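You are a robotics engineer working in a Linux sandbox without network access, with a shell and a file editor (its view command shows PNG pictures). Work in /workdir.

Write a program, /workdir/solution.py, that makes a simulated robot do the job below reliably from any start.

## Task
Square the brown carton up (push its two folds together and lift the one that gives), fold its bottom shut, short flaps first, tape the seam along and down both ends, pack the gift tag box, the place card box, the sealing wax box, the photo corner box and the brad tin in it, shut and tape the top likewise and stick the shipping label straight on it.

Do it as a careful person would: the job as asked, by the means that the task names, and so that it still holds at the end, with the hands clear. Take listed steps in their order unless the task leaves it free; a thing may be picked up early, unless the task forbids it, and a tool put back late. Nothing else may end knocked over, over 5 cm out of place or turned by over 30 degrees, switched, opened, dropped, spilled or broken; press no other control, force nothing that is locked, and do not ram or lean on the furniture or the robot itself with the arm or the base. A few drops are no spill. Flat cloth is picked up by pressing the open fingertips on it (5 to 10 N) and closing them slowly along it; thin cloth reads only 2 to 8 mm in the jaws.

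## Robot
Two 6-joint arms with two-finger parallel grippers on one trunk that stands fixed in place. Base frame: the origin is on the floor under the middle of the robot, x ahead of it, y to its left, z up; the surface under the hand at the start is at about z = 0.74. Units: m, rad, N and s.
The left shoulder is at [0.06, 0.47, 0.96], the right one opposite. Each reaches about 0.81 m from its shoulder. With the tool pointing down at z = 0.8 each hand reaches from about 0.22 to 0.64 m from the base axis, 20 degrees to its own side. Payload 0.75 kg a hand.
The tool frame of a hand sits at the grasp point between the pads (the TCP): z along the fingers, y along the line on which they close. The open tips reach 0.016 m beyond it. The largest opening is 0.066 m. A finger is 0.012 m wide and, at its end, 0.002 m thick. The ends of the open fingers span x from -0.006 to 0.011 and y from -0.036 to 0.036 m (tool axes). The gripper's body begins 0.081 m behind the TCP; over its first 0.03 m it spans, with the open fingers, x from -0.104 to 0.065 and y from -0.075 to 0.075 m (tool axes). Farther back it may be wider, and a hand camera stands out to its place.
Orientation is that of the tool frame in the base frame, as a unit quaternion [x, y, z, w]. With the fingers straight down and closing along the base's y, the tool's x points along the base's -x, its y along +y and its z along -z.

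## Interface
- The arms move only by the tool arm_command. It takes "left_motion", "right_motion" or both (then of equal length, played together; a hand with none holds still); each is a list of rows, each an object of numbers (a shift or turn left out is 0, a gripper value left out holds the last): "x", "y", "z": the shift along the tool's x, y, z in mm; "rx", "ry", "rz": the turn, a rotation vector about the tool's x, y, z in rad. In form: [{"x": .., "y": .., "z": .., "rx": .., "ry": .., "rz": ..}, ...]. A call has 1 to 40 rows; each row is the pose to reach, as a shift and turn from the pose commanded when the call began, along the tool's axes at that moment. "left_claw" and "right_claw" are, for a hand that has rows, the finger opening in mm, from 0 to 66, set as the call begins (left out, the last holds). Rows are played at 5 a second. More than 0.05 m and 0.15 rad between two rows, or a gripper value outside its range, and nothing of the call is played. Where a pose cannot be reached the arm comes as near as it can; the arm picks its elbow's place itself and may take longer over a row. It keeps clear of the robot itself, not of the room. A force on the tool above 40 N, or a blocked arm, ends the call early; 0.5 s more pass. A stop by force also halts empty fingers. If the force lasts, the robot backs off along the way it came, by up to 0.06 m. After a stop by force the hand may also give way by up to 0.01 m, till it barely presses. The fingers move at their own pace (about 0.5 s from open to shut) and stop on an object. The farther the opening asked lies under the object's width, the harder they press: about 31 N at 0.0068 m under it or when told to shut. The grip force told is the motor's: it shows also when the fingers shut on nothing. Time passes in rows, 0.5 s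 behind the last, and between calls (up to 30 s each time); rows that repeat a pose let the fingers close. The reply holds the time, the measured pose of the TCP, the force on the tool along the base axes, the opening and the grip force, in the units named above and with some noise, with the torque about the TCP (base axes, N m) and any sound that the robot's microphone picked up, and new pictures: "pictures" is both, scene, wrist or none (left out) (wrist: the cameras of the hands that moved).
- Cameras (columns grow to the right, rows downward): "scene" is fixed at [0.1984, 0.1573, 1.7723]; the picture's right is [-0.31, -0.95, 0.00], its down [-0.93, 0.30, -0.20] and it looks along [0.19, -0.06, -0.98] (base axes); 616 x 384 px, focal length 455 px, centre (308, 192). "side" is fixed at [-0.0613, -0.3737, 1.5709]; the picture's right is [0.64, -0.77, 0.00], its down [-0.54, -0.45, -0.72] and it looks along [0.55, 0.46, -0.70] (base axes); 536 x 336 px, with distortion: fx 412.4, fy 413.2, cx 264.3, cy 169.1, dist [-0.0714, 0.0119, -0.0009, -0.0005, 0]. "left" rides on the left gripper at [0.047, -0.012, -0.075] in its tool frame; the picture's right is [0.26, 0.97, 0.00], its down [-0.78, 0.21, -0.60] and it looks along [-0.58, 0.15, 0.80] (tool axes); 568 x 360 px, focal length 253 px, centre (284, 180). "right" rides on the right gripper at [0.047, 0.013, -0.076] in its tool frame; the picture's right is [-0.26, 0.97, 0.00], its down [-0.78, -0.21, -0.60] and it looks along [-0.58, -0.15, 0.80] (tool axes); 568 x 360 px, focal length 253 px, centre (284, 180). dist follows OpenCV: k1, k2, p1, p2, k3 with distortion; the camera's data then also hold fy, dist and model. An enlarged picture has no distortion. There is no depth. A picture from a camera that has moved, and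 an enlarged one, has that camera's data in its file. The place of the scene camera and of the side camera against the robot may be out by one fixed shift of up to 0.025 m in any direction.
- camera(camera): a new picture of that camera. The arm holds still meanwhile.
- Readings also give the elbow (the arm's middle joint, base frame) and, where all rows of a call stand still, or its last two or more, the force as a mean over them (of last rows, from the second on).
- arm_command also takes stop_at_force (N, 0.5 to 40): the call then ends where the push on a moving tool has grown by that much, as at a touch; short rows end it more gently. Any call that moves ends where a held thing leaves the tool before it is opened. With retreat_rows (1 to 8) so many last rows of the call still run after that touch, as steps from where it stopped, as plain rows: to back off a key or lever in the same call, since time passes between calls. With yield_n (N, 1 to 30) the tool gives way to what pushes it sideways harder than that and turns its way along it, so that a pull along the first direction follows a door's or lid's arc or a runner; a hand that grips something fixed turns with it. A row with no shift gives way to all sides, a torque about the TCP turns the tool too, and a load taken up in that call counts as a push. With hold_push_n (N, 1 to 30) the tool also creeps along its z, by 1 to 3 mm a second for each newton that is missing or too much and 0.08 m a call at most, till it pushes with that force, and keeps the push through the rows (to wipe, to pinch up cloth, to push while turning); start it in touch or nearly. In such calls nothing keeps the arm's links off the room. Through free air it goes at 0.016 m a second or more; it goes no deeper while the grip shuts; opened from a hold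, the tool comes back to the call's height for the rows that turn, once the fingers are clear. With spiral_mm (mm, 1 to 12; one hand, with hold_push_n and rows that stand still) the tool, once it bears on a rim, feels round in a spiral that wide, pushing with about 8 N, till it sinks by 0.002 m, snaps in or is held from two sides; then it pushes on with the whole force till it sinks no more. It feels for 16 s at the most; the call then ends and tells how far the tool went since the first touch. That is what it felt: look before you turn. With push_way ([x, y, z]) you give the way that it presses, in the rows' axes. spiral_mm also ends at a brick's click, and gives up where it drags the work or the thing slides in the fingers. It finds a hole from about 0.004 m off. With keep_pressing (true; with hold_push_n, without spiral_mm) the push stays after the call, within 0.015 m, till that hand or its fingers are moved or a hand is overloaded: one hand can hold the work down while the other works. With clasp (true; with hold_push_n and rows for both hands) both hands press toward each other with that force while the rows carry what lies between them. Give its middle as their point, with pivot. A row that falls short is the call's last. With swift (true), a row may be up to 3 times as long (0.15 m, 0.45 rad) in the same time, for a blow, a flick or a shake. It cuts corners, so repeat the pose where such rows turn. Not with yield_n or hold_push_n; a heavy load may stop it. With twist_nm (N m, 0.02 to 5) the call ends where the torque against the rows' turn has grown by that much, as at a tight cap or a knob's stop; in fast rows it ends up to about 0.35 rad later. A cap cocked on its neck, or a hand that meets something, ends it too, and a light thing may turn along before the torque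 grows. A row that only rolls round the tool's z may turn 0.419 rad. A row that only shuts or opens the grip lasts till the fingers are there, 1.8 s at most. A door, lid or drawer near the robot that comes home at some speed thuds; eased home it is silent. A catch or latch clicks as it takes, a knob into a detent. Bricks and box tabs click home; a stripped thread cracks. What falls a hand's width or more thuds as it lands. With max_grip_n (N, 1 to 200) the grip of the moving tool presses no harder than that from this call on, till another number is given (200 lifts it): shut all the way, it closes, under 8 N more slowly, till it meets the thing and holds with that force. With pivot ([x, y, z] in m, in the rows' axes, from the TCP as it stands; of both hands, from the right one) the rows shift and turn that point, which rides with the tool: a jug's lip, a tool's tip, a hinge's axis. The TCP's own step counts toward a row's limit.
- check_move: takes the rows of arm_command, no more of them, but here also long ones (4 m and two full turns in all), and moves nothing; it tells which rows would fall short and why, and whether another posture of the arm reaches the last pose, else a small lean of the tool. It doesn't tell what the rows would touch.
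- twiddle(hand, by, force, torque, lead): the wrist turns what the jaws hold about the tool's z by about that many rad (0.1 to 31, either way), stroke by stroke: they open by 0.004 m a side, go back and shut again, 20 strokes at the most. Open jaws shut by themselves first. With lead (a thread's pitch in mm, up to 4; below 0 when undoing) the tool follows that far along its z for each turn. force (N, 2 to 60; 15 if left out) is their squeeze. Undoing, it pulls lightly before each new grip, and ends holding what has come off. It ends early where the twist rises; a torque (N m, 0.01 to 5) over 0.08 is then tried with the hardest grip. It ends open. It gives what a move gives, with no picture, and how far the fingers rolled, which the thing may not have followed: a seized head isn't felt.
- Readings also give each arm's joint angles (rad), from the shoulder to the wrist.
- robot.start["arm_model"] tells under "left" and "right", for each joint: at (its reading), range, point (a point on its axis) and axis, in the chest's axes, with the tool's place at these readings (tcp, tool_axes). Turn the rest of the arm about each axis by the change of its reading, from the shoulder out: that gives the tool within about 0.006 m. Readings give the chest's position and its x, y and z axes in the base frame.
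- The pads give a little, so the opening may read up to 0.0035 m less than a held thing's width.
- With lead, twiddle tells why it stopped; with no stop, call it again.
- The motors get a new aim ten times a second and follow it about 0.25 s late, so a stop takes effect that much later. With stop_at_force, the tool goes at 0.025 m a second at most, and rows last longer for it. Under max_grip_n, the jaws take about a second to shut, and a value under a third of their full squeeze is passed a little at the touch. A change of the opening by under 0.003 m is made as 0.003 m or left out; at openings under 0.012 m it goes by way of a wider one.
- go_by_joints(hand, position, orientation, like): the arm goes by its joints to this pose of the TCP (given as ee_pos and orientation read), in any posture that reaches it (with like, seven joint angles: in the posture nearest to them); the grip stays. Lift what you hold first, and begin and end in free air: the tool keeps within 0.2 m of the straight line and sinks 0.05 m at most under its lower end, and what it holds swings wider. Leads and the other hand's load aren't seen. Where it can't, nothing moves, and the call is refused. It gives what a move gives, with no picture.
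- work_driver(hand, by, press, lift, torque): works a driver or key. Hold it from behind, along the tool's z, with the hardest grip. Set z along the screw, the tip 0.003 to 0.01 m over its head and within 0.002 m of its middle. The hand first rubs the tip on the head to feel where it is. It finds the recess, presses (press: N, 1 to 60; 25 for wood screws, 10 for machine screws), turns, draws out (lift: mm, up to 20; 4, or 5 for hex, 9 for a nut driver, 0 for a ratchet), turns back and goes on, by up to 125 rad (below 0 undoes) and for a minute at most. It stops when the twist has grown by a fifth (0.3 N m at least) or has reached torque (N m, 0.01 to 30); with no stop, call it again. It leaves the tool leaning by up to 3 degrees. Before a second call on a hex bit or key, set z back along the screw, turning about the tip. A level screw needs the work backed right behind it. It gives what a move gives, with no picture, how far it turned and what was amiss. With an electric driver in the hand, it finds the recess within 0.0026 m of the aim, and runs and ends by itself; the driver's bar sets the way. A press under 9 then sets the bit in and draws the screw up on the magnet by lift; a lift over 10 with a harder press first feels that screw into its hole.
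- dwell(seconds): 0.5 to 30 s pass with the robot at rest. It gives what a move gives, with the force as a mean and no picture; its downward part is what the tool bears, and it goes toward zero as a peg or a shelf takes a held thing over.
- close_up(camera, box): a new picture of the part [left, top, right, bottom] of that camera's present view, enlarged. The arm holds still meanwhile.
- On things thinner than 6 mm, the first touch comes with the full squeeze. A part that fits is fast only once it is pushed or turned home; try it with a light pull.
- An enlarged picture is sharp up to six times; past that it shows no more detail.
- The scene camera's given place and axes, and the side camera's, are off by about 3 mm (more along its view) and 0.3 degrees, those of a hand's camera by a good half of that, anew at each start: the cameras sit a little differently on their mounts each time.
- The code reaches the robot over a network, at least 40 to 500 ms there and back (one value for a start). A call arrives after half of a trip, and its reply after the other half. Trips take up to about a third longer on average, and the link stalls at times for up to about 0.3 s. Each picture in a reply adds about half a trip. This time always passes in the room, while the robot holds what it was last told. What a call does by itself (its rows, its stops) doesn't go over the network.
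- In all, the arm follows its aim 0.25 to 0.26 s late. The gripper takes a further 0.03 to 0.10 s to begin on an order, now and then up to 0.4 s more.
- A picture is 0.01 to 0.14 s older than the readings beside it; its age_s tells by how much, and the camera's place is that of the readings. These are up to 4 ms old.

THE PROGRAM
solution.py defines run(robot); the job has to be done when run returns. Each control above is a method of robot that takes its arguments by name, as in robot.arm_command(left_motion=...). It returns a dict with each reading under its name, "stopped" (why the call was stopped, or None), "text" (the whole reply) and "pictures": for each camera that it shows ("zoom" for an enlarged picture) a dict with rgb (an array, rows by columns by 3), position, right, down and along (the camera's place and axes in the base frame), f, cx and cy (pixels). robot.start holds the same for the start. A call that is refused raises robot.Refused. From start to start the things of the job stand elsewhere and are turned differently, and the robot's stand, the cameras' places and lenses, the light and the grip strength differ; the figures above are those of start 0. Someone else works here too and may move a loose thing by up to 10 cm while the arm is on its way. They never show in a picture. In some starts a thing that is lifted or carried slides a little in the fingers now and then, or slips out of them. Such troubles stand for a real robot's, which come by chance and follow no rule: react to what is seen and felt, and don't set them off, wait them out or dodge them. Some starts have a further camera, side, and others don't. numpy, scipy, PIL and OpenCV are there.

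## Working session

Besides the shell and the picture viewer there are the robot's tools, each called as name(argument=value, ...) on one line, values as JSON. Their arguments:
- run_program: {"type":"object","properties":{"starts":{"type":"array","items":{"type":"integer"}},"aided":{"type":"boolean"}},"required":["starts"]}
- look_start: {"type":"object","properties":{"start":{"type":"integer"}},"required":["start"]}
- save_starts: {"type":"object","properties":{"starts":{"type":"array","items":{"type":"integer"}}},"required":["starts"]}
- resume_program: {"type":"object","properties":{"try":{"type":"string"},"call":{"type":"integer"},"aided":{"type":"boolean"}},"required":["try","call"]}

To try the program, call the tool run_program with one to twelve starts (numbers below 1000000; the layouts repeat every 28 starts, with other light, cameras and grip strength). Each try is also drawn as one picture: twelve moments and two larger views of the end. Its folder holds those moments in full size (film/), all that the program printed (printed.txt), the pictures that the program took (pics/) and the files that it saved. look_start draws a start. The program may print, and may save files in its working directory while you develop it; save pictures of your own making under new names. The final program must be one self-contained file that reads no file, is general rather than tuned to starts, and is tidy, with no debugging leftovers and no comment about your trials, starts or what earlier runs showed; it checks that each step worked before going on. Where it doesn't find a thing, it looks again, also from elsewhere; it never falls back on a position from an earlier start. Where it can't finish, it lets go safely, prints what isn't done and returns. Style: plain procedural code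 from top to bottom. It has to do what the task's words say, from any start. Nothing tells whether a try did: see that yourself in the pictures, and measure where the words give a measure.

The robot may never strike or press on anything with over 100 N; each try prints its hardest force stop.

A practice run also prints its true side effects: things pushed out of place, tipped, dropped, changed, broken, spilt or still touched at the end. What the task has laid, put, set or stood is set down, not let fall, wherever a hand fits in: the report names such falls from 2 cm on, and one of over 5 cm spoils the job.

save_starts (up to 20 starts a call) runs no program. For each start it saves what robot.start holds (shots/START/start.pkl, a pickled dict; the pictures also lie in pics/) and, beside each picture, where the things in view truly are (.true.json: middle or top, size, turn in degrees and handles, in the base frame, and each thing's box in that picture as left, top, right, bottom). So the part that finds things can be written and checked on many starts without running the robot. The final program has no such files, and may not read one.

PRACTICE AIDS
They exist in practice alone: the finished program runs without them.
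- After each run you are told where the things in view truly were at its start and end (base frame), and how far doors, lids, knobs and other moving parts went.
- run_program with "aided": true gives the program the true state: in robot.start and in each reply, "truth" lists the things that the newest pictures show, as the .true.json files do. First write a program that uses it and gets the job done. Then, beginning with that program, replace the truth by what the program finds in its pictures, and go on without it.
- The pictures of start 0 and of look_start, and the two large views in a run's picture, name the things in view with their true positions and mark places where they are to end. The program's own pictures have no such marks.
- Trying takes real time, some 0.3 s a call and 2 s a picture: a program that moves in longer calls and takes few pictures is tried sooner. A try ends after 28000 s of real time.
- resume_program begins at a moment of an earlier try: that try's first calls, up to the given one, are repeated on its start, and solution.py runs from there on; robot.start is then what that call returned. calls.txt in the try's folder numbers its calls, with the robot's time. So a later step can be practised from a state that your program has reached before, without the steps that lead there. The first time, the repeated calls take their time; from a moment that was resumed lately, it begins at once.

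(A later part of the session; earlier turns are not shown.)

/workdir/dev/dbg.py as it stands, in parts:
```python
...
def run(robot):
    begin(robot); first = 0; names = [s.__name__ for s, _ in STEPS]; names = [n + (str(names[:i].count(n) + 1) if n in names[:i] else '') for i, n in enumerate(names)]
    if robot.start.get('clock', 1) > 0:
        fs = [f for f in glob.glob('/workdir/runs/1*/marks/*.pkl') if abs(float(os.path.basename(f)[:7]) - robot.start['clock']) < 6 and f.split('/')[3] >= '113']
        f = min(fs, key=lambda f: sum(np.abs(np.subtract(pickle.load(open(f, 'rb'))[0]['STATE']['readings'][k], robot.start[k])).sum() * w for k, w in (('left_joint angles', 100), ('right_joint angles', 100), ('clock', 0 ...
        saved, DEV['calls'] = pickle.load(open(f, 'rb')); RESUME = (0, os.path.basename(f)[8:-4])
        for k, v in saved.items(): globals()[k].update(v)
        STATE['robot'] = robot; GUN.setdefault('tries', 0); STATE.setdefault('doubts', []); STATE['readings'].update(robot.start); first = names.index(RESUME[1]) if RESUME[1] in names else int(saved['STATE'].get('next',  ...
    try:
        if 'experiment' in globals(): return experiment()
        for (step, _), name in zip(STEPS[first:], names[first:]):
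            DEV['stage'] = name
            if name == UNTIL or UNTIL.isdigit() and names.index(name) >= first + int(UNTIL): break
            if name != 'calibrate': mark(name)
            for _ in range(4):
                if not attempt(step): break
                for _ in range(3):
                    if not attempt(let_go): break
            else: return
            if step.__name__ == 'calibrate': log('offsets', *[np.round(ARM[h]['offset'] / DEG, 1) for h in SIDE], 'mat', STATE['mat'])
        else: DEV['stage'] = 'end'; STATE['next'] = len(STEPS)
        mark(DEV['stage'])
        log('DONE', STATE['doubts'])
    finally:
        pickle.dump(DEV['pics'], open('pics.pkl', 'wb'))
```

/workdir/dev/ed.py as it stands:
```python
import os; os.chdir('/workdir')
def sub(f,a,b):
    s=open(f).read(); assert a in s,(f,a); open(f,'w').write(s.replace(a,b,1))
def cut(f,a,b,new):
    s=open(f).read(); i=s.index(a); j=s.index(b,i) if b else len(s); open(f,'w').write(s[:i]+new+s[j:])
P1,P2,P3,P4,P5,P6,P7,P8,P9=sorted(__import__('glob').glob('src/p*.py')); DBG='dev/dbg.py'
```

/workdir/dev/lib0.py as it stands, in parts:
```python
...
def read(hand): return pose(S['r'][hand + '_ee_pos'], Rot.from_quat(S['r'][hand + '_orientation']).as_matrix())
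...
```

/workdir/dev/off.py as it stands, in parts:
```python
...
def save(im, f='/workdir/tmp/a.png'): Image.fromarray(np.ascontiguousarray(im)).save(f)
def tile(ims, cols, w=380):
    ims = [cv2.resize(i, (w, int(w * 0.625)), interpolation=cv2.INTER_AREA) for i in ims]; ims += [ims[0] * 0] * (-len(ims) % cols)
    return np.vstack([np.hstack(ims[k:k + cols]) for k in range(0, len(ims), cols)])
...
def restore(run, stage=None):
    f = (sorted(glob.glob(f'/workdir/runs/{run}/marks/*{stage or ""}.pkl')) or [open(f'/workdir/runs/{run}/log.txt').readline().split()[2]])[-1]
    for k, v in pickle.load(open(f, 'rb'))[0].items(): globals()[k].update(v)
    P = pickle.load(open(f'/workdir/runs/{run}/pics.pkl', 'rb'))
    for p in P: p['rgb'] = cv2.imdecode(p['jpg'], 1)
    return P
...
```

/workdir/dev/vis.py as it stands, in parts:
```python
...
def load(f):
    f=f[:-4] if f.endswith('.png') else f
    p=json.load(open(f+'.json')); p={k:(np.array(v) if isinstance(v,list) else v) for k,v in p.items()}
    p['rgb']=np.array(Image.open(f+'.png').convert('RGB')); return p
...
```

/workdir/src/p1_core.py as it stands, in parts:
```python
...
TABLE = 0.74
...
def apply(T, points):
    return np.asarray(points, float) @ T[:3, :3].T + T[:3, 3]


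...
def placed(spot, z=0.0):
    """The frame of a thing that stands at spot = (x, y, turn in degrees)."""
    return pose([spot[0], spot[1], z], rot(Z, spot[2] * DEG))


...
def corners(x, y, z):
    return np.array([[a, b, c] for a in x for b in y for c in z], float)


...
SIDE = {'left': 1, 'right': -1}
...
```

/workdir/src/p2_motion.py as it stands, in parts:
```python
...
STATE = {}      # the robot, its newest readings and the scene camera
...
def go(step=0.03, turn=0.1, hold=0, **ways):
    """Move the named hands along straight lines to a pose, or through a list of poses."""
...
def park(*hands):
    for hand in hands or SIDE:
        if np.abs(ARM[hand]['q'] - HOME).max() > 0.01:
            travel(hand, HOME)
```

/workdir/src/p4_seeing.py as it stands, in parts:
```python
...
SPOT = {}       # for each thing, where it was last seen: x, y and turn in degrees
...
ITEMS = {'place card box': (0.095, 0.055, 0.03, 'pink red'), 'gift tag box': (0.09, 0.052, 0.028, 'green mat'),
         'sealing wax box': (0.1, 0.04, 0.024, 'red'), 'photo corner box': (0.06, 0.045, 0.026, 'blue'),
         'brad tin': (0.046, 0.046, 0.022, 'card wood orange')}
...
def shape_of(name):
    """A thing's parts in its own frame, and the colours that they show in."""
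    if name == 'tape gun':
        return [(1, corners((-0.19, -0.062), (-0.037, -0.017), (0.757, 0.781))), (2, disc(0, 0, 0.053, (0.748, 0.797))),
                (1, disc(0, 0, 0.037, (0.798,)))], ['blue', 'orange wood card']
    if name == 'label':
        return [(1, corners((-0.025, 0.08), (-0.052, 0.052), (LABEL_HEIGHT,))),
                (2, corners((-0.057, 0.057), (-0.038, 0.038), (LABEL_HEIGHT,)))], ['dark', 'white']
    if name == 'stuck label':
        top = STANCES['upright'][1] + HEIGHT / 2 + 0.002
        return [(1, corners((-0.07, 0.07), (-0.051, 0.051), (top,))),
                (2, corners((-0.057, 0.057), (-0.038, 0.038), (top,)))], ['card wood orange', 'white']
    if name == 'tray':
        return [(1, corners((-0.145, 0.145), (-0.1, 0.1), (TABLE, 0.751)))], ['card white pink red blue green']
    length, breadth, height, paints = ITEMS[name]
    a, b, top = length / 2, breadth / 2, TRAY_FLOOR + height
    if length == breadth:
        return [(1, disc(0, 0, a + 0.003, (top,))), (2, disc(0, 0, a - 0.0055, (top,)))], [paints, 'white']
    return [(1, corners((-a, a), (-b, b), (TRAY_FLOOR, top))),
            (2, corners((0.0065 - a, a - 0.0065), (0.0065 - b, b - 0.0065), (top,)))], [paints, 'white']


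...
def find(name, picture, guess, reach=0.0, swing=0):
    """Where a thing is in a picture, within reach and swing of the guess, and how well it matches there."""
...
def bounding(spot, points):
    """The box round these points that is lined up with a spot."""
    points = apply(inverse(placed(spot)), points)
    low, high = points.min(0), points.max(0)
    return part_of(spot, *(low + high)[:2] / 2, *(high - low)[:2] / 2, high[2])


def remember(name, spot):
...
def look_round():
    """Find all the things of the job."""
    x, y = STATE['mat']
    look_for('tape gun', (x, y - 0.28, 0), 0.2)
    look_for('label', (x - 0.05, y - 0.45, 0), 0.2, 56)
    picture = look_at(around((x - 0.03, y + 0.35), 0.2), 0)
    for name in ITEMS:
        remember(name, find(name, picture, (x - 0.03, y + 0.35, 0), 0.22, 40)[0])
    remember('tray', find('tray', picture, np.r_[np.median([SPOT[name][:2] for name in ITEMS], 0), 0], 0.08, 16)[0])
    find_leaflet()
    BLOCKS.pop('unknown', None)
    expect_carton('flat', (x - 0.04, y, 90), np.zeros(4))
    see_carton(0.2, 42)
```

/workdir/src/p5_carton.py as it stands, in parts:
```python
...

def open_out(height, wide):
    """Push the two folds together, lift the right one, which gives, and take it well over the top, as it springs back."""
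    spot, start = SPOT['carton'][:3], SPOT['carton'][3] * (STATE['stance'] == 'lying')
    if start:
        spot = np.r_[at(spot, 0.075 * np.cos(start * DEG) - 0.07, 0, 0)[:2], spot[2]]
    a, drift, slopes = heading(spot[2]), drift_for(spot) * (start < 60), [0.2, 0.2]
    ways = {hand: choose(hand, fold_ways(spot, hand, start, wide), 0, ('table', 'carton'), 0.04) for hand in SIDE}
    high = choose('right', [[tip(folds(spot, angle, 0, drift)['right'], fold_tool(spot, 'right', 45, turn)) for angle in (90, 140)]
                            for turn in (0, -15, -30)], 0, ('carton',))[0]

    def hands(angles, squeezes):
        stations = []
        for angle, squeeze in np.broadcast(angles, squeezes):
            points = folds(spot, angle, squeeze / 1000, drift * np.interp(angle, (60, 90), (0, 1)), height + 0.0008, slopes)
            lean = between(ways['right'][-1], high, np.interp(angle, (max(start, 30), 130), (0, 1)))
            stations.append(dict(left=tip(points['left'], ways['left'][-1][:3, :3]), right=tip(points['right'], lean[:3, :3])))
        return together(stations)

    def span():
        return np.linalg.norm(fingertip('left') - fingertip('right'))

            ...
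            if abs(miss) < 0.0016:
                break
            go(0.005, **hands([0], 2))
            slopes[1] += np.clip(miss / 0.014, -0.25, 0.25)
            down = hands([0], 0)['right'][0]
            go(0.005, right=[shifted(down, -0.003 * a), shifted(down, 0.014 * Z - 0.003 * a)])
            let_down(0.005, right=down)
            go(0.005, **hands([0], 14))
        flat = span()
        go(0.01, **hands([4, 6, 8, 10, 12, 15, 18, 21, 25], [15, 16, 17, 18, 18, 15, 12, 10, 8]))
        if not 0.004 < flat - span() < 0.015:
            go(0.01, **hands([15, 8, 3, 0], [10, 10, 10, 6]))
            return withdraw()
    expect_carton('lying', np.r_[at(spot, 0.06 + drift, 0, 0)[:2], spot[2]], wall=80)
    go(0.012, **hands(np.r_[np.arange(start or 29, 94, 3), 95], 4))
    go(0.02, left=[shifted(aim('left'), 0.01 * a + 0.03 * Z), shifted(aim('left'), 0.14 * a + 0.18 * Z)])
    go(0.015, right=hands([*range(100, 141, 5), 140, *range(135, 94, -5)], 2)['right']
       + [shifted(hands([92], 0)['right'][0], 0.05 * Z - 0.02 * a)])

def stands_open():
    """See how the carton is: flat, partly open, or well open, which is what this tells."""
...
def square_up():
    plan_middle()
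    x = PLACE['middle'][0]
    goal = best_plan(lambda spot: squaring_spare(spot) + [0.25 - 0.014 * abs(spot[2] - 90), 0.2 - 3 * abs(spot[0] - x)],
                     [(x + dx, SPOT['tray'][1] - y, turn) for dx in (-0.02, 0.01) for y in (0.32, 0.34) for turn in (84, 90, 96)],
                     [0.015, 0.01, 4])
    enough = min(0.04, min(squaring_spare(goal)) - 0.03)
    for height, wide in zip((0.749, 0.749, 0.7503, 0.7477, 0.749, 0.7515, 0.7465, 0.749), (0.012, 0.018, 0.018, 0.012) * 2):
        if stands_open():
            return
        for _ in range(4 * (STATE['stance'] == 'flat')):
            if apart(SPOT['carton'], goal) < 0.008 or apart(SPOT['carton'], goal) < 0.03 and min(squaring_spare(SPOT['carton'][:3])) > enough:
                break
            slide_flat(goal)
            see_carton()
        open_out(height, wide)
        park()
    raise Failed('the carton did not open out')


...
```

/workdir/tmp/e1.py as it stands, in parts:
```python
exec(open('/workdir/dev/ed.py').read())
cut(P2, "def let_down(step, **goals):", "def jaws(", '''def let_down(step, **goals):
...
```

```bash
cd /workdir; cat > tmp/e.py <<'EOF'
exec(open('/workdir/dev/ed.py').read())
sub(P4, """    remember('tray', find('tray', picture, np.r_[np.median([SPOT[name][:2] for name in ITEMS], 0), 0], 0.08, 16)[0])
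""", """    outlines = np.vstack([apply(placed(SPOT[name]), shape_of(name)[0][0][1]) for name in ITEMS])
    remember('tray', bounding((0, 0, np.median([SPOT[name][2] for name in ITEMS])), outlines)[0])
""")
sub(P4, """    if name == 'tray':
        return [(1, corners((-0.145, 0.145), (-0.1, 0.1), (TABLE, 0.751)))], ['card white pink red blue green']
""", "")
sub(P4, '''    """Find all the things of the job."""''', '''    """Find all the things of the job. The tray, whose colour is much like the table's, is found by the things that fill it."""''')
sub(DBG, "(('left_joint angles', 100), ('right_joint angles', 100), ('clock', 0.2))))", "(('left_joint angles', 100), ('right_joint angles', 100), ('clock', 0.2))) + 0.05 * pickle.load(open(f, 'rb'))[1])")
EOF
python3 tmp/e.py; ./mk fold_shut; grep -n "tray" src/*.py | cut -c1-150
```

```text
src/p4_seeing.py:167:    elif name == 'tray':
src/p4_seeing.py:260:                             for name in ('tray', 'tape gun') for spot, a, b, top in BLOCKS.get(name, [])])
src/p4_seeing.py:319:    """Find all the things of the job. The tray, whose colour is much like the table's, is found by the things that fill it."""
src/p4_seeing.py:327:    remember('tray', bounding((0, 0, np.median([SPOT[name][2] for name in ITEMS])), outlines)[0])
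src/p5_carton.py:67:    """Choose the place between the tray and the tape gun where the carton is turned over."""
src/p5_carton.py:69:    spots = [np.array([x, SPOT['tray'][1] - y, 90]) for x in near + np.arange(0, 0.07, 0.02) for y in np.arange(0.24, 0.33, 0.01)]
src/p5_carton.py:217:                     [(x + dx, SPOT['tray'][1] - y, turn) for dx in (-0.02, 0.01) for y in (0.32, 0.34) for turn in (84, 90, 96)]
src/p7_taping.py:330:def astray(spot):
src/p7_taping.py:355:        return np.minimum(margins, 0.05) - 0.2 * astray(end)
src/p7_taping.py:399:        stuck = min(margins) < least or flat and astray(end) > 0.03
src/p8_packing.py:23:    return choose('left', ways, opening_for(name), (name, 'tray', 'table'), 0.04)
src/p8_packing.py:50:        starts = [(x, SPOT['tray'][1] - y, 90) for x in (0.36, 0.4) for y in (0.26, 0.29, 0.32, 0.36)]
```

resume_program(try="128_start67", call=43)

```text
start 67: the program ran to its end; ended at 357 s after 191 calls; force stops 4, the hardest at 41 N; side effects: none; picture: runs/143_start67/film.png
truly, at the start (base frame, m): brown carton middle [0.43, 0.09, 0.742], turned -90.0 degrees; gift tag box middle [0.304, 0.262, 0.759], turned 87.0 degrees; brown carton inside top [0.388, 0.09, 0.818], turned -90.0 degrees; place card box middle [0.304, 0.352, 0.76], turned 93.0 degrees; sealing wax box middle [0.439, 0.262, 0.757], turned 93.0 degrees; photo corner box middle [0.414, 0.352, 0.758], turned 87.0 degrees; brad tin middle [0.494, 0.352, 0.756], turned 90.0 degrees; shipping label middle [0.369, -0.461, 0.815], turned -60.0 degrees; brown carton back bottom flap middle [0.344, -0.06, 0.751], turned to 0.0 degrees (shut 90.0, open 0.0); brown carton back wall middle [0.43, -0.06, 0.751], turned to 178.0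 degrees (shut 90.0, open 0.0); order tray middle [0.389, 0.307, 0.745], turned 90.0 degrees; brown carton front bottom flap middle [0.344, 0.09, 0.742], turned to 0.0 degrees (shut 90.0, open 0.0); brown carton back top flap middle [0.517, -0.06, 0.751], turned to 0.0 degrees (shut 90.0, open 0.0); brown carton left bottom flap middle [0.348, 0.125, 0.748], turned to 0.0 degrees (shut 90.0, open 0.0); blue tape gun middle [0.453, -0.246, 0.769], turned 17.0 degrees; brown carton left wall middle [0.43, 0.125, 0.748], turned to 2.0 degrees (shut 90.0, open 0.0)
truly, at the end (base frame, m): gift tag box middle [0.304, 0.262, 0.759], turned 87.0 degrees; brown carton inside top [0.306, 0.051, 0.818], turned -77.0 degrees; place card box middle [0.304, 0.352, 0.76], turned 93.0 degrees; sealing wax box middle [0.439, 0.262, 0.757], turned 93.0 degrees; photo corner box middle [0.414, 0.352, 0.758], turned 87.0 degrees; brad tin middle [0.494, 0.352, 0.756], turned 90.0 degrees; shipping label middle [0.369, -0.461, 0.815], turned -60.0 degrees; label feeder middle [0.391, -0.448, 0.777], turned -60.0 degrees
truly, parts that move: brown carton back bottom flap turns from 90 (shut) to 0 (open) degrees: 0 at the start, 0 to 0.1 on the way, 0.1 at the end; brown carton back wall turns from 90 (shut) to 0 (open) degrees: 178 at the start, 172.8 to 178 on the way, 178 at the end; brown carton front bottom flap turns from 90 (shut) to 0 (open) degrees: 0 at the start, 0 to 0.3 on the way, 0.2 at the end; brown carton back top flap turns from 90 (shut) to 0 (open) degrees: 0 at the start, 0 to 0.1 on the way, 0.1 at the end; brown carton left bottom flap turns from 90 (shut) to 0 (open) degrees: 0 at the start, 0 to 0 on the way, -0 at the end; brown carton left wall turns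 from 90 (shut) to 0 (open) degrees: 2 at the start, 2 to 7.2 on the way, 2 at the end; brown carton left top flap turns from 90 (shut) to 0 (open) degrees: 0 at the start, 0 to 0 on the way, 0 at the end; brown carton front top flap turns from 90 (shut) to 0 (open) degrees: 0 at the start, 0 to 0.1 on the way, 0.1 at the end
FAILED square_up square_up Failed stopped in row 6 (left hand): the force on the tool passed its limit at 40 N (th ['square_up:1399', 'open_out:1362', 'go:445', 'play:2486', 'play:403', 'carry_on:416']
FAILED square_up square_up Failed stopped in row 4 (left hand): the force on the tool passed its limit at 41 N (th ['square_up:1399', 'open_out:1362', 'go:445', 'play:2486', 'play:403', 'carry_on:416']
FAILED square_up square_up Failed stopped in row 5 (left hand): the force on the tool passed its limit at 40 N (th ['square_up:1399', 'open_out:1362', 'go:445', 'play:2486', 'play:403', 'carry_on:416']
FAILED square_up square_up Failed stopped in row 6 (left hand): the force on the tool passed its limit at 40 N (th ['square_up:1399', 'open_out:1362', 'go:445', 'play:2486', 'play:403', 'carry_on:416']
```

```bash
cd /workdir; awk '!seen[$1 $3]++ || $2!="carton"' runs/143_start67/log.txt | cut -c1-150 | head -50
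```

```text
  67 resumed /workdir/runs/128_start67/marks/00067.2_look_round.pkl 67.2
  67 MARK look_round call 43 real 0
  67 tape gun scene 1 [ 486 -225] 17.8 m0.98
  67 label scene 3 [ 371 -461] 30.2 m0.85
  67 brad tin scene 4 [494 349] 8.0 m0.45
  67 carton 5 flat [433  13] 90.5 [90  0  0  0  0] m0.98 d [-17  13] 
  67 MARK square_up call 49 real 6
  67 carton 6 flat [433  14] 90.5 [90  0  0  0  0] m0.98 d [1 1] 
  82 carton 7 flat [432  13] 90.2 [90  0  0  0  0] m0.63 d [-1 -1] 
  91 carton 8 flat [360   2] 98.6 [90  0  0  0  0] m0.58 d [4 2] 
  96 carton 9 flat [360   1] 98.6 [90  0  0  0  0] m0.93 d [ 0 -1] 
 107 STOP arm_command stopped in row 6 (left hand): the force on the tool passed its limit at 40  l [310 173 742] F[1 2 4] r [ 364 -193  770] F[ 0 -4 
 109 FAILED square_up square_up Failed stopped in row 6 (left hand): the force on the tool passed its limit at 40 N (th ['square_up:1399', 'open_out:1
 118 carton 10 flat [363  -9] 99.6 [90  0  0  0  0] m0.94 d [  3 -10] 
 127 carton 11 flat [363  -9] 99.6 [90  0  0  0  0] m0.60 d [-1  0] 
 134 carton 12 flat [359   3] 99.1 [90  0  0  0  0] m0.58 d [2 3] 
 140 carton 13 flat [359   3] 99.1 [90  0  0  0  0] m0.92 d [0 0] 
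 149 STOP arm_command stopped in row 4 (left hand): the force on the tool passed its limit at 41  l [305 173 742] F[0 1 4] r [ 366 -193  759] F[ 1 -2 
 151 FAILED square_up square_up Failed stopped in row 4 (left hand): the force on the tool passed its limit at 41 N (th ['square_up:1399', 'open_out:1
 160 carton 14 flat [363  -7] 99.9 [90  0  0  0  0] m0.94 d [  4 -11] 
 169 carton 15 flat [363  -6] 99.9 [90  0  0  0  0] m0.60 d [0 1] 
 177 carton 16 flat [361   3] 99.4 [90  0  0  0  0] m0.59 d [4 2] 
 182 carton 17 flat [361   1] 99.4 [90  0  0  0  0] m0.93 d [ 0 -2] 
 218 carton 18 flat [359 -21] 104.9 [90  0  0  0  0] m0.93 d [ -1 -22] 
 227 carton 19 flat [360 -22] 104.9 [90  0  0  0  0] m0.60 d [ 1 -1] 
 234 carton 20 flat [361  -3] 102.9 [90  0  0  0  0] m0.59 d [ 5 -3] 
 240 carton 21 flat [361  -2] 102.9 [90  0  0  0  0] m0.93 d [-1  1] 
 250 STOP arm_command stopped in row 5 (left hand): the force on the tool passed its limit at 40  l [296 163 740] F[2 0 2] r [ 382 -198  768] F[-1 -3 
 251 FAILED square_up square_up Failed stopped in row 5 (left hand): the force on the tool passed its limit at 40 N (th ['square_up:1399', 'open_out:1
 260 carton 22 flat [365 -12] 104.4 [90  0  0  0  0] m0.94 d [  4 -10] 
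 270 carton 23 flat [365 -12] 104.4 [90  0  0  0  0] m0.60 d [0 1] 
 278 carton 24 flat [361  -2] 101.4 [90  0  0  0  0] m0.59 d [ 5 -2] 
 283 carton 25 flat [362  -3] 101.4 [90  0  0  0  0] m0.93 d [ 1 -1] 
 314 carton 26 flat [362 -31] 108.9 [90  0  0  0  0] m0.92 d [  0 -29] 
 322 carton 27 flat [362 -31] 108.9 [90  0  0  0  0] m0.60 d [0 0] 
 330 carton 28 flat [361  -3] 102.4 [90  0  0  0  0] m0.59 d [ 5 -3] 
 335 carton 29 flat [361  -3] 102.4 [90  0  0  0  0] m0.93 d [0 0] 
 346 STOP arm_command stopped in row 6 (left hand): the force on the tool passed its limit at 40  l [298 162 742] F[ 1 -1  2] r [ 378 -199  772] F[ 0 
 348 FAILED square_up square_up Failed stopped in row 6 (left hand): the force on the tool passed its limit at 40 N (th ['square_up:1399', 'open_out:1
```

```bash
cd /workdir; sed -n 1362p solution.py; awk '$1>95 && $1<110' runs/143_start67/moves.txt | cut -c1-120 | sed 's/push \[0. 0. 0.\] //' ; echo; awk '$1>180 && $1<220' runs/143_start67/moves.txt | cut -c1-120 | sed 's/push \[0. 0. 0.\] //' ; grep -A12 "MARK square_up" runs/113_start11/log.txt | cut -c1-110; cat > tmp/r2.py <<'EOF'
exec(open('/workdir/dev/off.py').read())
P = restore('143_start67', 'square_up')
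ims=[P[n]['rgb'] for n in (9,13)]
save(tile(ims,2,616))
EOF
python3 tmp/r2.py
```

```text
        go(0.01, **hands([4, 6, 8, 10, 12, 15, 18, 21, 25], [15, 16, 17, 18, 18, 15, 12, 10, 8]))
  96.3 65 l [307 188 823] err [ 1.3 -0.6  1.4] F [ 7. -6. -4.] w0.0
  96.3 65 r [ 364 -191  829] err [0.5 0.  1.1] F [ 8.  6. -5.] w0.0
  98.5 67 l [307 188 757] err [ 2.1  0.7 -0.7] F [-2.  1.  4.] w0.0
  98.5 67 r [ 364 -191  763] err [-2.2 -1.8  0.6] F [2. 1. 5.] w0.0
  99.9 68 l [307 188 742] err [3.5 0.2 1.9] F [-4.  4.  4.] w0.0
  99.9 68 r [ 364 -191  750] err [-1.4 -1.6  2.1] F [-3. -3.  3.] w0.0
 100.8 69 l [307 188 742] err [3.7 0.1 1.1] F [-4.  5.  3.] w0.0
 100.8 69 r [ 364 -191  750] err [-2.2 -1.9 -0.5] F [-7. -4.  4.] w0.0
 101.8 70 l [307 188 742] err [ 2.9  0.3 -0.3] F [-3.  3.  5.] w0.0
 103.5 71 l [307 172 743] err [ 1.7  2.  -1.1] F [-6. 10.  6.] w0.0
 105.0 72 l [304 162 745] err [ 5.9 11.6 -3.1] F [-8. 29. 18.] w0.0
 105.0 72 r [ 355 -179  752] err [  8.8 -15.1  -3.8] F [ 12. -13.  -7.] w0.0

 182.1 120 l [305 188 822] err [-0.4  0.6  0.3] F [ 6. -5. -4.] w0.0
 182.1 120 r [ 367 -191  829] err [-0.4 -0.4 -1.4] F [ 8.  6. -5.] w0.0
 184.3 122 l [305 188 756] err [ 0.8  0.3 -0.5] F [ 3. -1.  3.] w0.0
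 184.3 122 r [ 367 -191  763] err [-0.2 -1.4 -0. ] F [0. 1. 4.] w0.0
 185.7 123 l [305 188 743] err [3.1 0.5 3.8] F [-2.  3.  5.] w0.0
 185.7 123 r [ 367 -191  750] err [ 0.  -1.   2.5] F [-2. -2.  5.] w0.0
 186.6 124 l [305 188 743] err [ 0.7  1.4 -1.6] F [-5.  3.  8.] w0.0
 186.6 124 r [ 367 -191  750] err [-0.1 -0.9 -0.8] F [-3. -0.  4.] w0.0
 188.3 125 l [305 172 743] err [-0.9  1.7 -2.4] F [-7.  8.  5.] w0.0
 189.8 126 l [302 161 745] err [ 3.2 12.4 -6. ] F [-8. 27. 16.] w0.0
 189.8 126 r [ 358 -178  752] err [  8.7 -15.   -4.2] F [ 13. -12.  -4.] w0.0
 191.2 127 l [306 174 743] err [-1.4  1.4 -3.2] F [ 3. -3.  1.] w0.0
 191.2 127 r [ 366 -189  750] err [-0.5 -2.9 -0.1] F [-9. -6.  2.] w0.0
 192.9 128 r [ 368 -194  764] err [-0.5 -1.1 -0.7] F [ 8.  5. -9.] w0.0
 194.2 129 r [ 367 -191  750] err [ 0.7 -0.4  1.6] F [-8. -6.  5.] w0.0
 195.1 130 r [ 367 -191  750] err [1.6 0.9 2.1] F [-5. -5.  5.] w0.0
 196.1 131 r [ 367 -191  750] err [2.4 1.5 0.8] F [-1. -2.  4.] w0.0
 197.0 132 r [ 367 -191  750] err [ 1.9  1.5 -0.2] F [-2. -2.  4.] w0.0
 198.5 133 l [302 161 745] err [-1.6  1.3 -2.5] F [-5.  8.  2.] w0.0
 198.5 133 r [ 358 -178  754] err [-0.4  1.  -1.5] F [ 9.  5. -6.] w0.0
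 199.8 134 l [306 174 743] err [-0.5  1.3 -1.9] F [ 2. -3.  3.] w0.0
 199.8 134 r [ 366 -189  750] err [-1.1  0.8 -1.6] F [-5. -2.  4.] w0.0
 201.6 135 r [ 368 -194  764] err [-0.5 -1.4 -2.8] F [ 5.  4. -8.] w0.0
 202.9 136 r [ 367 -191  750] err [ 0.4 -1.1  0.5] F [-7. -5.  6.] w0.0
 204.6 137 l [302 161 745] err [-1.9  2.3 -2.5] F [-4.  5.  2.] w0.0
 204.6 137 r [ 358 -178  751] err [ 0.2  0.  -1.7] F [ 8.  4. -5.] w0.0
 207.1 138 l [304 168 744] err [-0.8 -0.1 -2.4] F [ 3. -2.  1.] w0.0
 207.1 138 r [ 360 -170  807] err [1.7 0.1 2.3] F [-1. -2. -7.] w0.0
 209.5 139 l [305 170 744] err [ 0.4 -0.9 -2.1] F [ 2. -3.  2.] w0.0
 209.5 139 r [ 363 -185  750] err [ 0.3 -0.   1.8] F [-2. -2.  4.] w0.0
 210.8 140 l [309 185 741] err [-3.3 -3.8 -1.1] F [ 2. -7.  1.] w0.0
 210.8 140 r [ 372 -198  749] err [1.5 0.7 2.3] F [-9. -4.  3.] w0.0
 213.3 141 l [307 200 827] err [ 0.9  1.7 -1.7] F [-1. -2. -8.] w0.0
 213.3 141 r [ 374 -211  836] err [1.  0.3 1.7] F [-1.  1. -7.] w0.0
  75 MARK square_up call 49 real 45
  94 carton 20 flat [432  17] 90.0 [90  0  0  0  0] m0.58 d [0 2] 
 104 carton 21 flat [359   4] 98.3 [90  0  0  0  0] m0.56 d [2 2] 
 110 carton 22 flat [360   3] 98.8 [90  0  0  0  0] m0.93 d [ 1 -1] 
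 141 carton 23 lying [336  54] 96.3 [76  0 -2  3 -2] m0.87 d [-15  -7] 
 141 carton 23 lying [337  73] 97.3 [55 -4 -1  2 -3] m0.74 d [-14  12] 
 141 carton 23 lying [333  74] 96.0 [49 -7 -1  0 -4] m0.72 d [-18  13] 
 141 carton 23 lying [333  74] 96.3 [48 -4 -2  0  0] m0.71 d [-18  13] 
 141 MARK stand_on_top call 77 real 76
 155 carton 24 lying [336  54] 96.8 [76 -1 -4  1  1] m0.88 d [ 0 -1] {'lw': 75}
 182 carton 25 inverted [390  70] 90.8 [88 -1  2  2  1] m0.90 d [ 0 -1] 
 182 MARK fold_shut call 94 real 93
 197 carton 26 inverted [390  73] 90.2 [88 -1  4  2 -1] m0.73 d [0 3] {'lw': 88}
```

View /workdir/tmp/a.png

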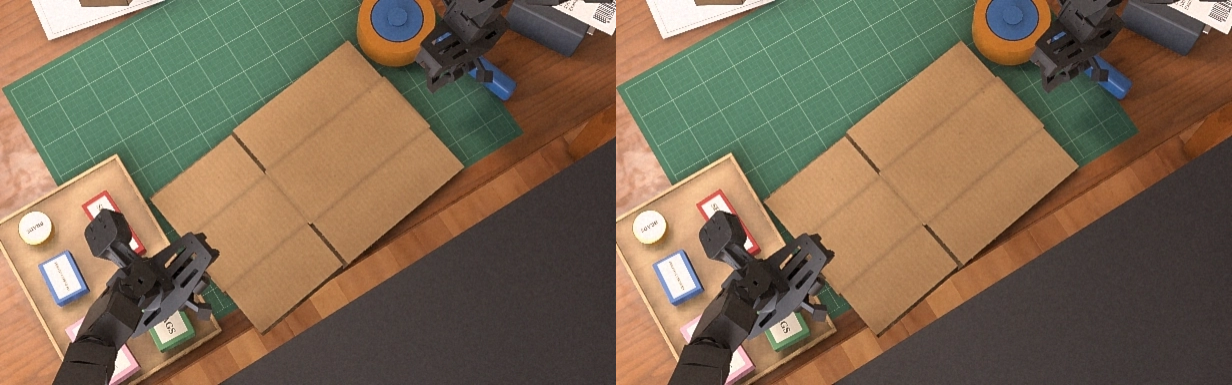

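```bash
cd /workdir; cat > tmp/r4.py <<'EOF'
import re,glob,numpy as np
for f in sorted(glob.glob('/workdir/runs/1[12][369]*/moves.txt')+glob.glob('/workdir/runs/128*/moves.txt')):
    L=open(f).read().split('\n'); log=open(f.replace('moves','log')).read()
    m=re.search(r' *(\d+) MARK square_up',log); m2=re.search(r' *(\d+) MARK stand_on_top',log)
    if not m: continue
    t0,t1=int(m[1]),int(m2[1]) if m2 else 1e9
    rows=[]
    for l in L:
        v=re.findall(r'-?\d+\.?\d*',l)
        if not v: continue
        v=list(map(float,v)); h=l.split()[2]
        if t0<=v[0]<=t1: rows.append((h,v))
    out=[]
    for (h,v),(h2,v2) in zip(rows,rows[1:]):
        if h=='l' and h2=='r' and v[1]==v2[1] and v[4]<748 and v2[4]<760 and v[6]>6 and v[10]==0:
            out.append('L%.0f(%.0f,%.0f) R%.0f(%.0f)'%(np.linalg.norm(v[11:14]),v[6],v[4]+v[7],np.linalg.norm(v2[11:14]),v2[6]))
    w=re.findall(r'lying \[.*?\] [\d.]+ \[ ?(\d+)',log)
    print(f.split('/')[3][:12].replace('start',''), ' | '.join(out[:4]), len(out), 'wall', w[:1])
EOF
python3 tmp/r4.py
```

```text
113_1 L29(11,740) R19(-16) | L33(11,742) R19(-18) | L30(12,740) R20(-18) | L32(12,740) R21(-17) 6 wall ['40']
113_10 L12(11,742) R16(-16) 1 wall ['76']
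113_11 L28(12,741) R19(-15) 1 wall ['76']
113_12 L27(13,740) R19(-15) 1 wall ['76']
113_14 L19(11,742) R23(-16) 1 wall ['78']
113_15 L21(12,742) R26(-16) 1 wall ['73']
113_3 L20(12,742) R29(-17) 1 wall ['76']
113_4 L18(11,742) R20(-16) 1 wall ['76']
113_6 L28(11,742) R20(-15) | L30(11,740) R20(-15) | L33(11,742) R21(-15) 3 wall ['80']
113_7 L27(12,741) R19(-15) 1 wall ['79']
113_8 L20(14,746) R28(-14) | L19(14,744) R28(-13) | L18(13,746) R27(-14) | L21(14,744) R29(-14) 24 wall ['91']
113_9 L24(13,740) R17(-13) 1 wall ['75']
116_0 L19(11,741) R16(-16) 1 wall ['76']
116_1 L29(12,740) R19(-17) 1 wall ['76']
116_10 L15(11,742) R14(-16) 1 wall ['76']
116_12 L30(12,740) R18(-14) | L35(12,740) R17(-15) 2 wall ['75']
116_13 L23(11,742) R20(-16) 1 wall ['82']
116_18 L13(12,743) R20(-16) 1 wall ['74']
116_19 L25(13,740) R17(-15) | L25(12,742) R20(-14) 2 wall ['76']
116_2 L17(11,740) R19(-17) 1 wall ['78']
116_5 L22(11,743) R15(-17) | L20(11,742) R17(-16) 2 wall ['76']
116_6 L32(10,742) R20(-15) 1 wall ['79']
116_8 L17(12,739) R26(-14) 1 wall ['78']
116_9 L24(12,742) R18(-13) 1 wall ['76']
119_16 L20(12,742) R24(-17) | L18(12,743) R23(-18) | L20(11,743) R21(-18) 3 wall ['76']
119_17 L16(12,742) R21(-14) 1 wall ['75']
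119_19 L26(12,743) R19(-16) 1 wall ['76']
119_20 L32(11,742) R20(-14) | L31(12,742) R18(-14) 2 wall ['76']
119_21 L16(11,742) R20(-14) 1 wall ['78']
119_22 L32(12,742) R20(-17) | L27(12,742) R19(-16) 2 wall ['80']
119_23 L27(12,740) R19(-16) | L23(12,740) R19(-17) | L25(12,741) R17(-17) | L30(14,740) R26(-13) 6 wall ['80']
119_24 L21(12,741) R17(-15) 1 wall ['80']
119_25 L29(12,742) R18(-15) | L29(11,741) R17(-15) 2 wall ['78']
119_26 L23(12,741) R18(-16) 1 wall ['80']
119_27 L20(13,742) R21(-15) 1 wall ['74']
119_9 L30(11,742) R19(-15) 1 wall ['76']
128_56 L27(12,742) R17(-16) | L29(11,742) R16(-16) 2 wall ['76']
128_59 L22(12,742) R20(-18) | L23(11,742) R21(-17) 2 wall ['76']
128_60 L17(11,742) R19(-16) 1 wall ['76']
128_63 L16(12,743) R16(-15) 1 wall ['76']
128_66 L21(11,743) R16(-16) | L19(12,743) R14(-14) | L24(12,740) R16(-14) 3 wall ['80']
128_67 L29(15,744) R23(-18) 1 wall []
128_70 L21(12,741) R18(-16) 1 wall ['79']
128_71 L23(12,742) R23(-17) 1 wall ['76']
128_78 L20(11,740) R19(-16) 1 wall ['76']
128_81 L27(13,740) R20(-14) 1 wall ['79']
```

```bash
cd /workdir; cat > tmp/e.py <<'EOF'
exec(open('/workdir/dev/ed.py').read())
sub(P5, """        flat = span()
        go(0.01, **hands([4, 6, 8, 10, 12, 15, 18, 21, 25], [15, 16, 17, 18, 18, 15, 12, 10, 8]))
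""", """        flat, firm = span(), min(1, 29 / max(np.linalg.norm(STATE['readings'][hand + '_wrist_force']) for hand in SIDE))
        go(0.01, **hands([4, 6, 8, 10, 12, 15, 18, 21, 25], firm * np.array([15, 16, 17, 18, 18, 15, 12, 10, 8])))
""")
sub(P5, """    for height, wide in zip((0.749, 0.749, 0.7503, 0.7477, 0.749, 0.7515, 0.7465, 0.749), (0.012, 0.018, 0.018, 0.012) * 2):
        if stands_open():
            return
""", """    tries = STATE.setdefault('fold tries', [*zip((0.749, 0.749, 0.7503, 0.7477, 0.749, 0.7515, 0.7465, 0.749), (0.012, 0.018, 0.018, 0.012) * 2)])
    for _ in tries:
        if stands_open():
            return
""")
sub(P5, """        open_out(height, wide)
        park()
""", """        tries.append(tries.pop(0))
        open_out(*tries[-1])
        park()
""")
EOF
python3 tmp/e.py; ./mk fold_shut
```

```text
(no output)
```

resume_program(try="128_start67", call=43)

```text
start 67: the program ran to its end; ended at 164 s after 53 calls; force stops 0; side effects: none; picture: runs/144_start67/film.png
truly, at the start (base frame, m): brown carton middle [0.43, 0.09, 0.742], turned -90.0 degrees; gift tag box middle [0.304, 0.262, 0.759], turned 87.0 degrees; brown carton inside top [0.388, 0.09, 0.818], turned -90.0 degrees; place card box middle [0.304, 0.352, 0.76], turned 93.0 degrees; sealing wax box middle [0.439, 0.262, 0.757], turned 93.0 degrees; photo corner box middle [0.414, 0.352, 0.758], turned 87.0 degrees; brad tin middle [0.494, 0.352, 0.756], turned 90.0 degrees; shipping label middle [0.369, -0.461, 0.815], turned -60.0 degrees; brown carton back bottom flap middle [0.344, -0.06, 0.751], turned to 0.0 degrees (shut 90.0, open 0.0); brown carton back wall middle [0.43, -0.06, 0.751], turned to 178.0 degrees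 (shut 90.0, open 0.0); order tray middle [0.389, 0.307, 0.745], turned 90.0 degrees; brown carton front bottom flap middle [0.344, 0.09, 0.742], turned to 0.0 degrees (shut 90.0, open 0.0); brown carton back top flap middle [0.517, -0.06, 0.751], turned to 0.0 degrees (shut 90.0, open 0.0); brown carton left bottom flap middle [0.348, 0.125, 0.748], turned to 0.0 degrees (shut 90.0, open 0.0); blue tape gun middle [0.453, -0.246, 0.769], turned 17.0 degrees; brown carton left wall middle [0.43, 0.125, 0.748], turned to 2.0 degrees (shut 90.0, open 0.0)
truly, at the end (base frame, m): brown carton middle [0.313, 0.07, 0.864], turned -90.0 degrees; gift tag box middle [0.304, 0.262, 0.759], turned 87.0 degrees; brown carton inside top [0.39, 0.07, 0.906], turned -90.0 degrees; place card box middle [0.304, 0.352, 0.76], turned 93.0 degrees; sealing wax box middle [0.439, 0.262, 0.757], turned 93.0 degrees; photo corner box middle [0.414, 0.352, 0.758], turned 87.0 degrees; brad tin middle [0.494, 0.352, 0.756], turned 90.0 degrees; shipping label middle [0.369, -0.461, 0.815], turned -60.0 degrees; label feeder middle [0.391, -0.448, 0.777], turned -60.0 degrees
truly, parts that move: brown carton back bottom flap turns from 90 (shut) to 0 (open) degrees: 0 at the start, 0 to 0 on the way, 0 at the end; brown carton back wall turns from 90 (shut) to 0 (open) degrees: 178 at the start, 49.9 to 178 on the way, 90.5 at the end; brown carton front bottom flap turns from 90 (shut) to 0 (open) degrees: 0 at the start, 0 to 0.1 on the way, 0.1 at the end; brown carton back top flap turns from 90 (shut) to 0 (open) degrees: 0 at the start, -1 to 0.1 on the way, -0.9 at the end; brown carton left bottom flap turns from 90 (shut) to 0 (open) degrees: 0 at the start, 0 to 0 on the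 way, -0 at the end; brown carton left wall turns from 90 (shut) to 0 (open) degrees: 2 at the start, 2 to 130.1 on the way, 89.5 at the end; brown carton left top flap turns from 90 (shut) to 0 (open) degrees: 0 at the start, 0 to 1.3 on the way, 1.3 at the end; brown carton front top flap turns from 90 (shut) to 0 (open) degrees: 0 at the start, 0 to 0.1 on the way, 0.1 at the end
DONE []
```

```bash
cd /workdir; awk '!seen[$1 $3]++ || $2!="carton"' runs/144_start67/log.txt | cut -c1-150 | tail -n +8 | head -40;  awk '$1>98 && $1<112' runs/144_start67/moves.txt | cut -c1-120 | sed 's/push \[0. 0. 0.\] //' 
```

```text
  67 carton 6 flat [433  14] 90.5 [90  0  0  0  0] m0.98 d [1 1] 
  82 carton 7 flat [432  13] 90.2 [90  0  0  0  0] m0.63 d [-1 -1] 
  90 carton 8 flat [361   2] 98.4 [90  0  0  0  0] m0.58 d [4 1] 
  96 carton 9 flat [361   3] 98.4 [90  0  0  0  0] m0.92 d [0 1] 
 125 carton 10 lying [347  53] 97.1 [78  2 -3 -1 -1] m0.93 d [-5 -6] 
 125 MARK stand_on_top call 78 real 39
 137 carton 11 lying [347  53] 97.1 [78  2 -5 -6  0] m0.93 d [ 0 -1] 
 163 carton 12 lying [394  58] 88.4 [82 47  2 54 31] m0.37 d [47  6] 
 163 carton 13 inverted [393  69] 90.5 [89  0  4  2  0] m0.94 d [2 0] 
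 163 MARK fold_shut call 96 real 61
 163 DONE []
  99.2 68 l [308 188 743] err [ 2.9 -0.1  2.2] F [-4.  4.  5.] w0.0
  99.2 68 r [ 364 -192  750] err [-1.1 -1.4  1.7] F [-2. -2.  5.] w0.0
 100.1 69 l [308 188 743] err [2.6 0.1 0.1] F [-5.  3.  4.] w0.0
 100.1 69 r [ 364 -192  750] err [-2.2 -1.3 -0.7] F [-4. -2.  4.] w0.0
 101.8 70 l [308 172 743] err [ 0.   2.5 -0.4] F [-5.  8.  4.] w0.0
 103.4 71 l [305 161 745] err [ 3.6 11.6 -3. ] F [-12.  29.  14.] w0.0
 103.4 71 r [ 355 -179  752] err [  7.7 -14.9  -4.1] F [ 11. -14.  -4.] w0.0
 105.9 72 l [307 169 744] err [ 1.6  4.2 -2.1] F [1. 3. 3.] w0.0
 105.9 72 r [ 357 -172  807] err [ 4.9 -8.3  1. ] F [-0. -9. -7.] w0.0
 111.3 73 l [309 170 746] err [ 3.5  6.4 -0.1] F [-3. 16. -3.] w0.0
 111.3 73 r [338 -29 889] err [ 12.2 -14.4  -8.5] F [ -5. -26.   2.] w0.0
```

```bash
cd /workdir; ./mk pack; grep -n "MARK pack" -A60 runs/128_start71/log.txt | cut -c1-150 | head -60
```

```text
91: 628 MARK pack call 396 real 477
92- 628 gift tag box scene 96 [522 434] -4.5 m0.74
93- 628 gift tag box scene 97 [522 434] -4.0 m0.74
94- 633 carton 98 upright [400 150] 91.0 [93 -2  1  2  0] m0.75 d [1 0] 
95- 644 carton 99 upright [406 109] 94.2 [92 -3  5  2  2] m0.96 d [ 0 -1] 
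96- 648 gift tag box left 100 [522 435] -3.0 m0.79
97- 655 carton 101 upright [410 111] 94.2 [92  0  6 -1  0] m0.95 d [4 2] 
98- 670 sealing wax box scene 102 [388 436] 2.8 m0.57
99- 670 sealing wax box scene 103 [387 436] 2.8 m0.73
100- 674 sealing wax box left 104 [386 436] 3.2 m0.73
101- 680 STOP arm_command stopped in row 8 (left hand): the held thing left the tool; the commanded p l [415 440 903] F[1 1 2] r [ 261 -699 1006] F[-1
102- 686 sealing wax box scene 105 [505 426] -19.0 m-0.11
103- 686 sealing wax box scene 106 [491 475] 27.0 m-0.66
104- 686 sealing wax box scene 107 [524 345] 0.8 m0.07
105- 686 sealing wax box scene 108 [525 338] 2.8 m0.05
106- 690 sealing wax box left 109 [523 337] -5.2 m0.08
107- 694 sealing wax box left 110 [523 343] -1.2 m0.13
108- 697 sealing wax box left 111 [488 456] -17.2 m0.13
109- 699 sealing wax box left 112 [521 439] -9.0 m-0.04
110- 702 sealing wax box left 113 [525 342] -7.2 m0.13
111- 705 sealing wax box left 114 [523 345] -7.8 m0.13
112- 708 sealing wax box left 115 [392 344] 3.2 m0.06
113- 710 sealing wax box left 116 [429 345] -5.5 m-0.13
114- 713 sealing wax box left 117 [525 346] 0.5 m0.03
115- 716 sealing wax box left 118 [523 341] -3.5 m0.14
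116- 716 FAILED pack pack Failed the sealing wax box is not to be seen ['pack:2007', 'look_for:1017']
117- 720 sealing wax box scene 119 [504 424] -22.8 m-0.11
118- 720 sealing wax box scene 120 [485 450] -40.8 m-0.71
119- 720 sealing wax box scene 121 [524 345] 0.8 m0.07
120- 720 sealing wax box scene 122 [525 338] 2.8 m0.05
121- 724 sealing wax box left 123 [523 337] -8.2 m0.08
122- 728 sealing wax box left 124 [523 350] 0.0 m0.13
123- 731 sealing wax box left 125 [486 457] -17.2 m0.12
124- 733 sealing wax box left 126 [520 443] -0.5 m-0.04
125- 736 sealing wax box left 127 [523 341] -4.8 m0.14
126- 739 sealing wax box left 128 [525 347] 15.2 m0.11
127- 742 sealing wax box left 129 [393 344] -3.2 m0.06
128- 744 sealing wax box left 130 [428 345] 0.8 m-0.11
129- 747 sealing wax box left 131 [525 349] -2.8 m0.07
130- 750 sealing wax box left 132 [523 346] 11.2 m0.12
131- 750 FAILED pack pack Failed the sealing wax box is not to be seen ['pack:2007', 'look_for:1017']
132- 754 sealing wax box scene 133 [505 426] -19.0 m-0.11
133- 754 sealing wax box scene 134 [491 475] 27.0 m-0.66
134- 754 sealing wax box scene 135 [524 345] 0.8 m0.07
135- 754 sealing wax box scene 136 [525 338] 2.8 m0.05
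136- 758 sealing wax box left 137 [522 336] -10.2 m0.08
137- 762 sealing wax box left 138 [522 343] 9.8 m0.11
138- 765 sealing wax box left 139 [491 455] -13.8 m0.13
139- 768 sealing wax box left 140 [527 438] 10.2 m-0.07
140- 770 sealing wax box left 141 [525 344] 0.8 m0.12
141- 773 sealing wax box left 142 [524 344] 8.8 m0.13
142- 776 sealing wax box left 143 [393 344] 1.5 m0.07
143- 778 sealing wax box left 144 [429 344] 1.5 m-0.11
144- 781 sealing wax box left 145 [525 340] -13.0 m0.11
145- 785 sealing wax box left 146 [522 342] -0.8 m0.14
146- 785 FAILED pack pack Failed the sealing wax box is not to be seen ['pack:2007', 'look_for:1017']
147- 790 sealing wax box scene 147 [505 426] -19.0 m-0.11
148- 790 sealing wax box scene 148 [491 475] 27.0 m-0.66
149- 790 sealing wax box scene 149 [524 345] 0.8 m0.07
150- 790 sealing wax box scene 150 [525 338] 2.8 m0.05
```

resume_program(try="128_start63", call=402)

```text
start 63: the program ran to its end; ended at 929 s after 103 calls; force stops 2, the hardest at 40 N; side effects: none; picture: runs/145_start63/film.png
truly, at the start (base frame, m): brown carton middle [0.423, 0.044, 0.742], turned -101.0 degrees; gift tag box middle [0.475, 0.331, 0.759], turned -93.0 degrees; brown carton inside top [0.381, 0.052, 0.818], turned -101.0 degrees; place card box middle [0.475, 0.241, 0.76], turned -87.0 degrees; sealing wax box middle [0.34, 0.331, 0.757], turned -87.0 degrees; photo corner box middle [0.365, 0.241, 0.758], turned -93.0 degrees; brad tin middle [0.285, 0.242, 0.756], turned -90.0 degrees; shipping label middle [0.36, -0.463, 0.815], turned -125.0 degrees; order tray middle [0.39, 0.286, 0.745], turned -90.0 degrees; brown carton back bottom flap middle [0.31, -0.087, 0.751], turned to 0.0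 degrees (shut 90.0, open 0.0); teal t-shirt middle [0.631, 0.523, 0.776], its own corners (two of the hem, then the upper outer ends) [[0.635, 0.444, 0.745], [0.627, 0.516, 0.745], [0.729, 0.572, 0.745], [0.554, 0.468, 0.745]], the middle of its top edge [0.654, 0.607, 0.749], 20% lying open; brown carton back wall middle [0.394, -0.103, 0.751], turned to 178.0 degrees (shut 90.0, open 0.0); washing tub middle [0.64, 0.52, 0.775], turned 0.0 degrees; brown carton front bottom flap middle [0.338, 0.06, 0.742], turned to 0.0 degrees (shut 90.0, open 0.0); brown carton left bottom flap middle [0.348, 0.094, 0.748], turned to 0.0 degrees (shut 90.0, open 0.0); brown carton left wall middle [0.429, 0.078, 0.748], turned to 2.0 degrees (shut 90.0, open 0.0)
truly, at the end (base frame, m): brown carton middle [0.429, 0.095, 0.742], turned 90.0 degrees; gift tag box middle [0.476, 0.352, 0.759], turned -94.0 degrees; brown carton inside top [0.471, 0.095, 0.818], turned 90.0 degrees; place card box middle [0.474, 0.263, 0.76], turned -89.0 degrees; sealing wax box middle [0.341, 0.356, 0.757], turned -88.0 degrees; photo corner box middle [0.366, 0.273, 0.758], turned -91.0 degrees; brad tin middle [0.284, 0.267, 0.756], turned -91.0 degrees; shipping label middle [0.36, -0.463, 0.815], turned -125.0 degrees; label feeder middle [0.381, -0.478, 0.777], turned -125.0 degrees; checked napkin middle [0.609, -0.634, 0.76], its own corners [[0.537, -0.585, 0.741], [0.578, -0.693, 0.741], [0.577, -0.67, 0.778], [0.665, -0.513, 0.743]], 22% lying open
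truly, parts that move: brown carton back bottom flap turns from 90 (shut) to 0 (open) degrees: 0 at the start, -1.5 to 90.4 on the way, 90.1 at the end; brown carton back wall turns from 90 (shut) to 0 (open) degrees: 178 at the start, 56.6 to 178 on the way, 92.5 at the end; brown carton front bottom flap turns from 90 (shut) to 0 (open) degrees: 0 at the start, -1.4 to 90.4 on the way, 90.3 at the end; brown carton left bottom flap turns from 90 (shut) to 0 (open) degrees: 0 at the start, 0 to 162.6 on the way, 90.6 at the end; brown carton left wall turns from 90 (shut) to 0 (open) degrees: 2 at the start, 2 to 123.4 on the way, 87.5 at the end; brown carton back top flap turns from 90 (shut) to 0 (open) degrees: 0 at the start, -0.7 to 2.6 on the way, 0.8 at the end; brown carton front top flap turns from 90 (shut) to 0 (open) degrees: 0 at the start, -0.3 to 2.3 on the way, 1.1 at the end; brown carton left top flap turns from 90 (shut) to 0 (open) degrees: 0 at the start, 0 to 3.3 on the way, 1.4 at the end
FAILED stand_upright stand_upright Failed the carton did not turn over ['stand_upright:1524', 'turn_over:1440']
FAILED stand_upright stand_upright Failed the carton did not turn over ['stand_upright:1524', 'turn_over:1440']
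FAILED stand_upright stand_upright Failed the carton did not turn over ['stand_upright:1524', 'turn_over:1440']
FAILED stand_upright stand_upright Failed the carton did not turn over ['stand_upright:1524', 'turn_over:1440']
```

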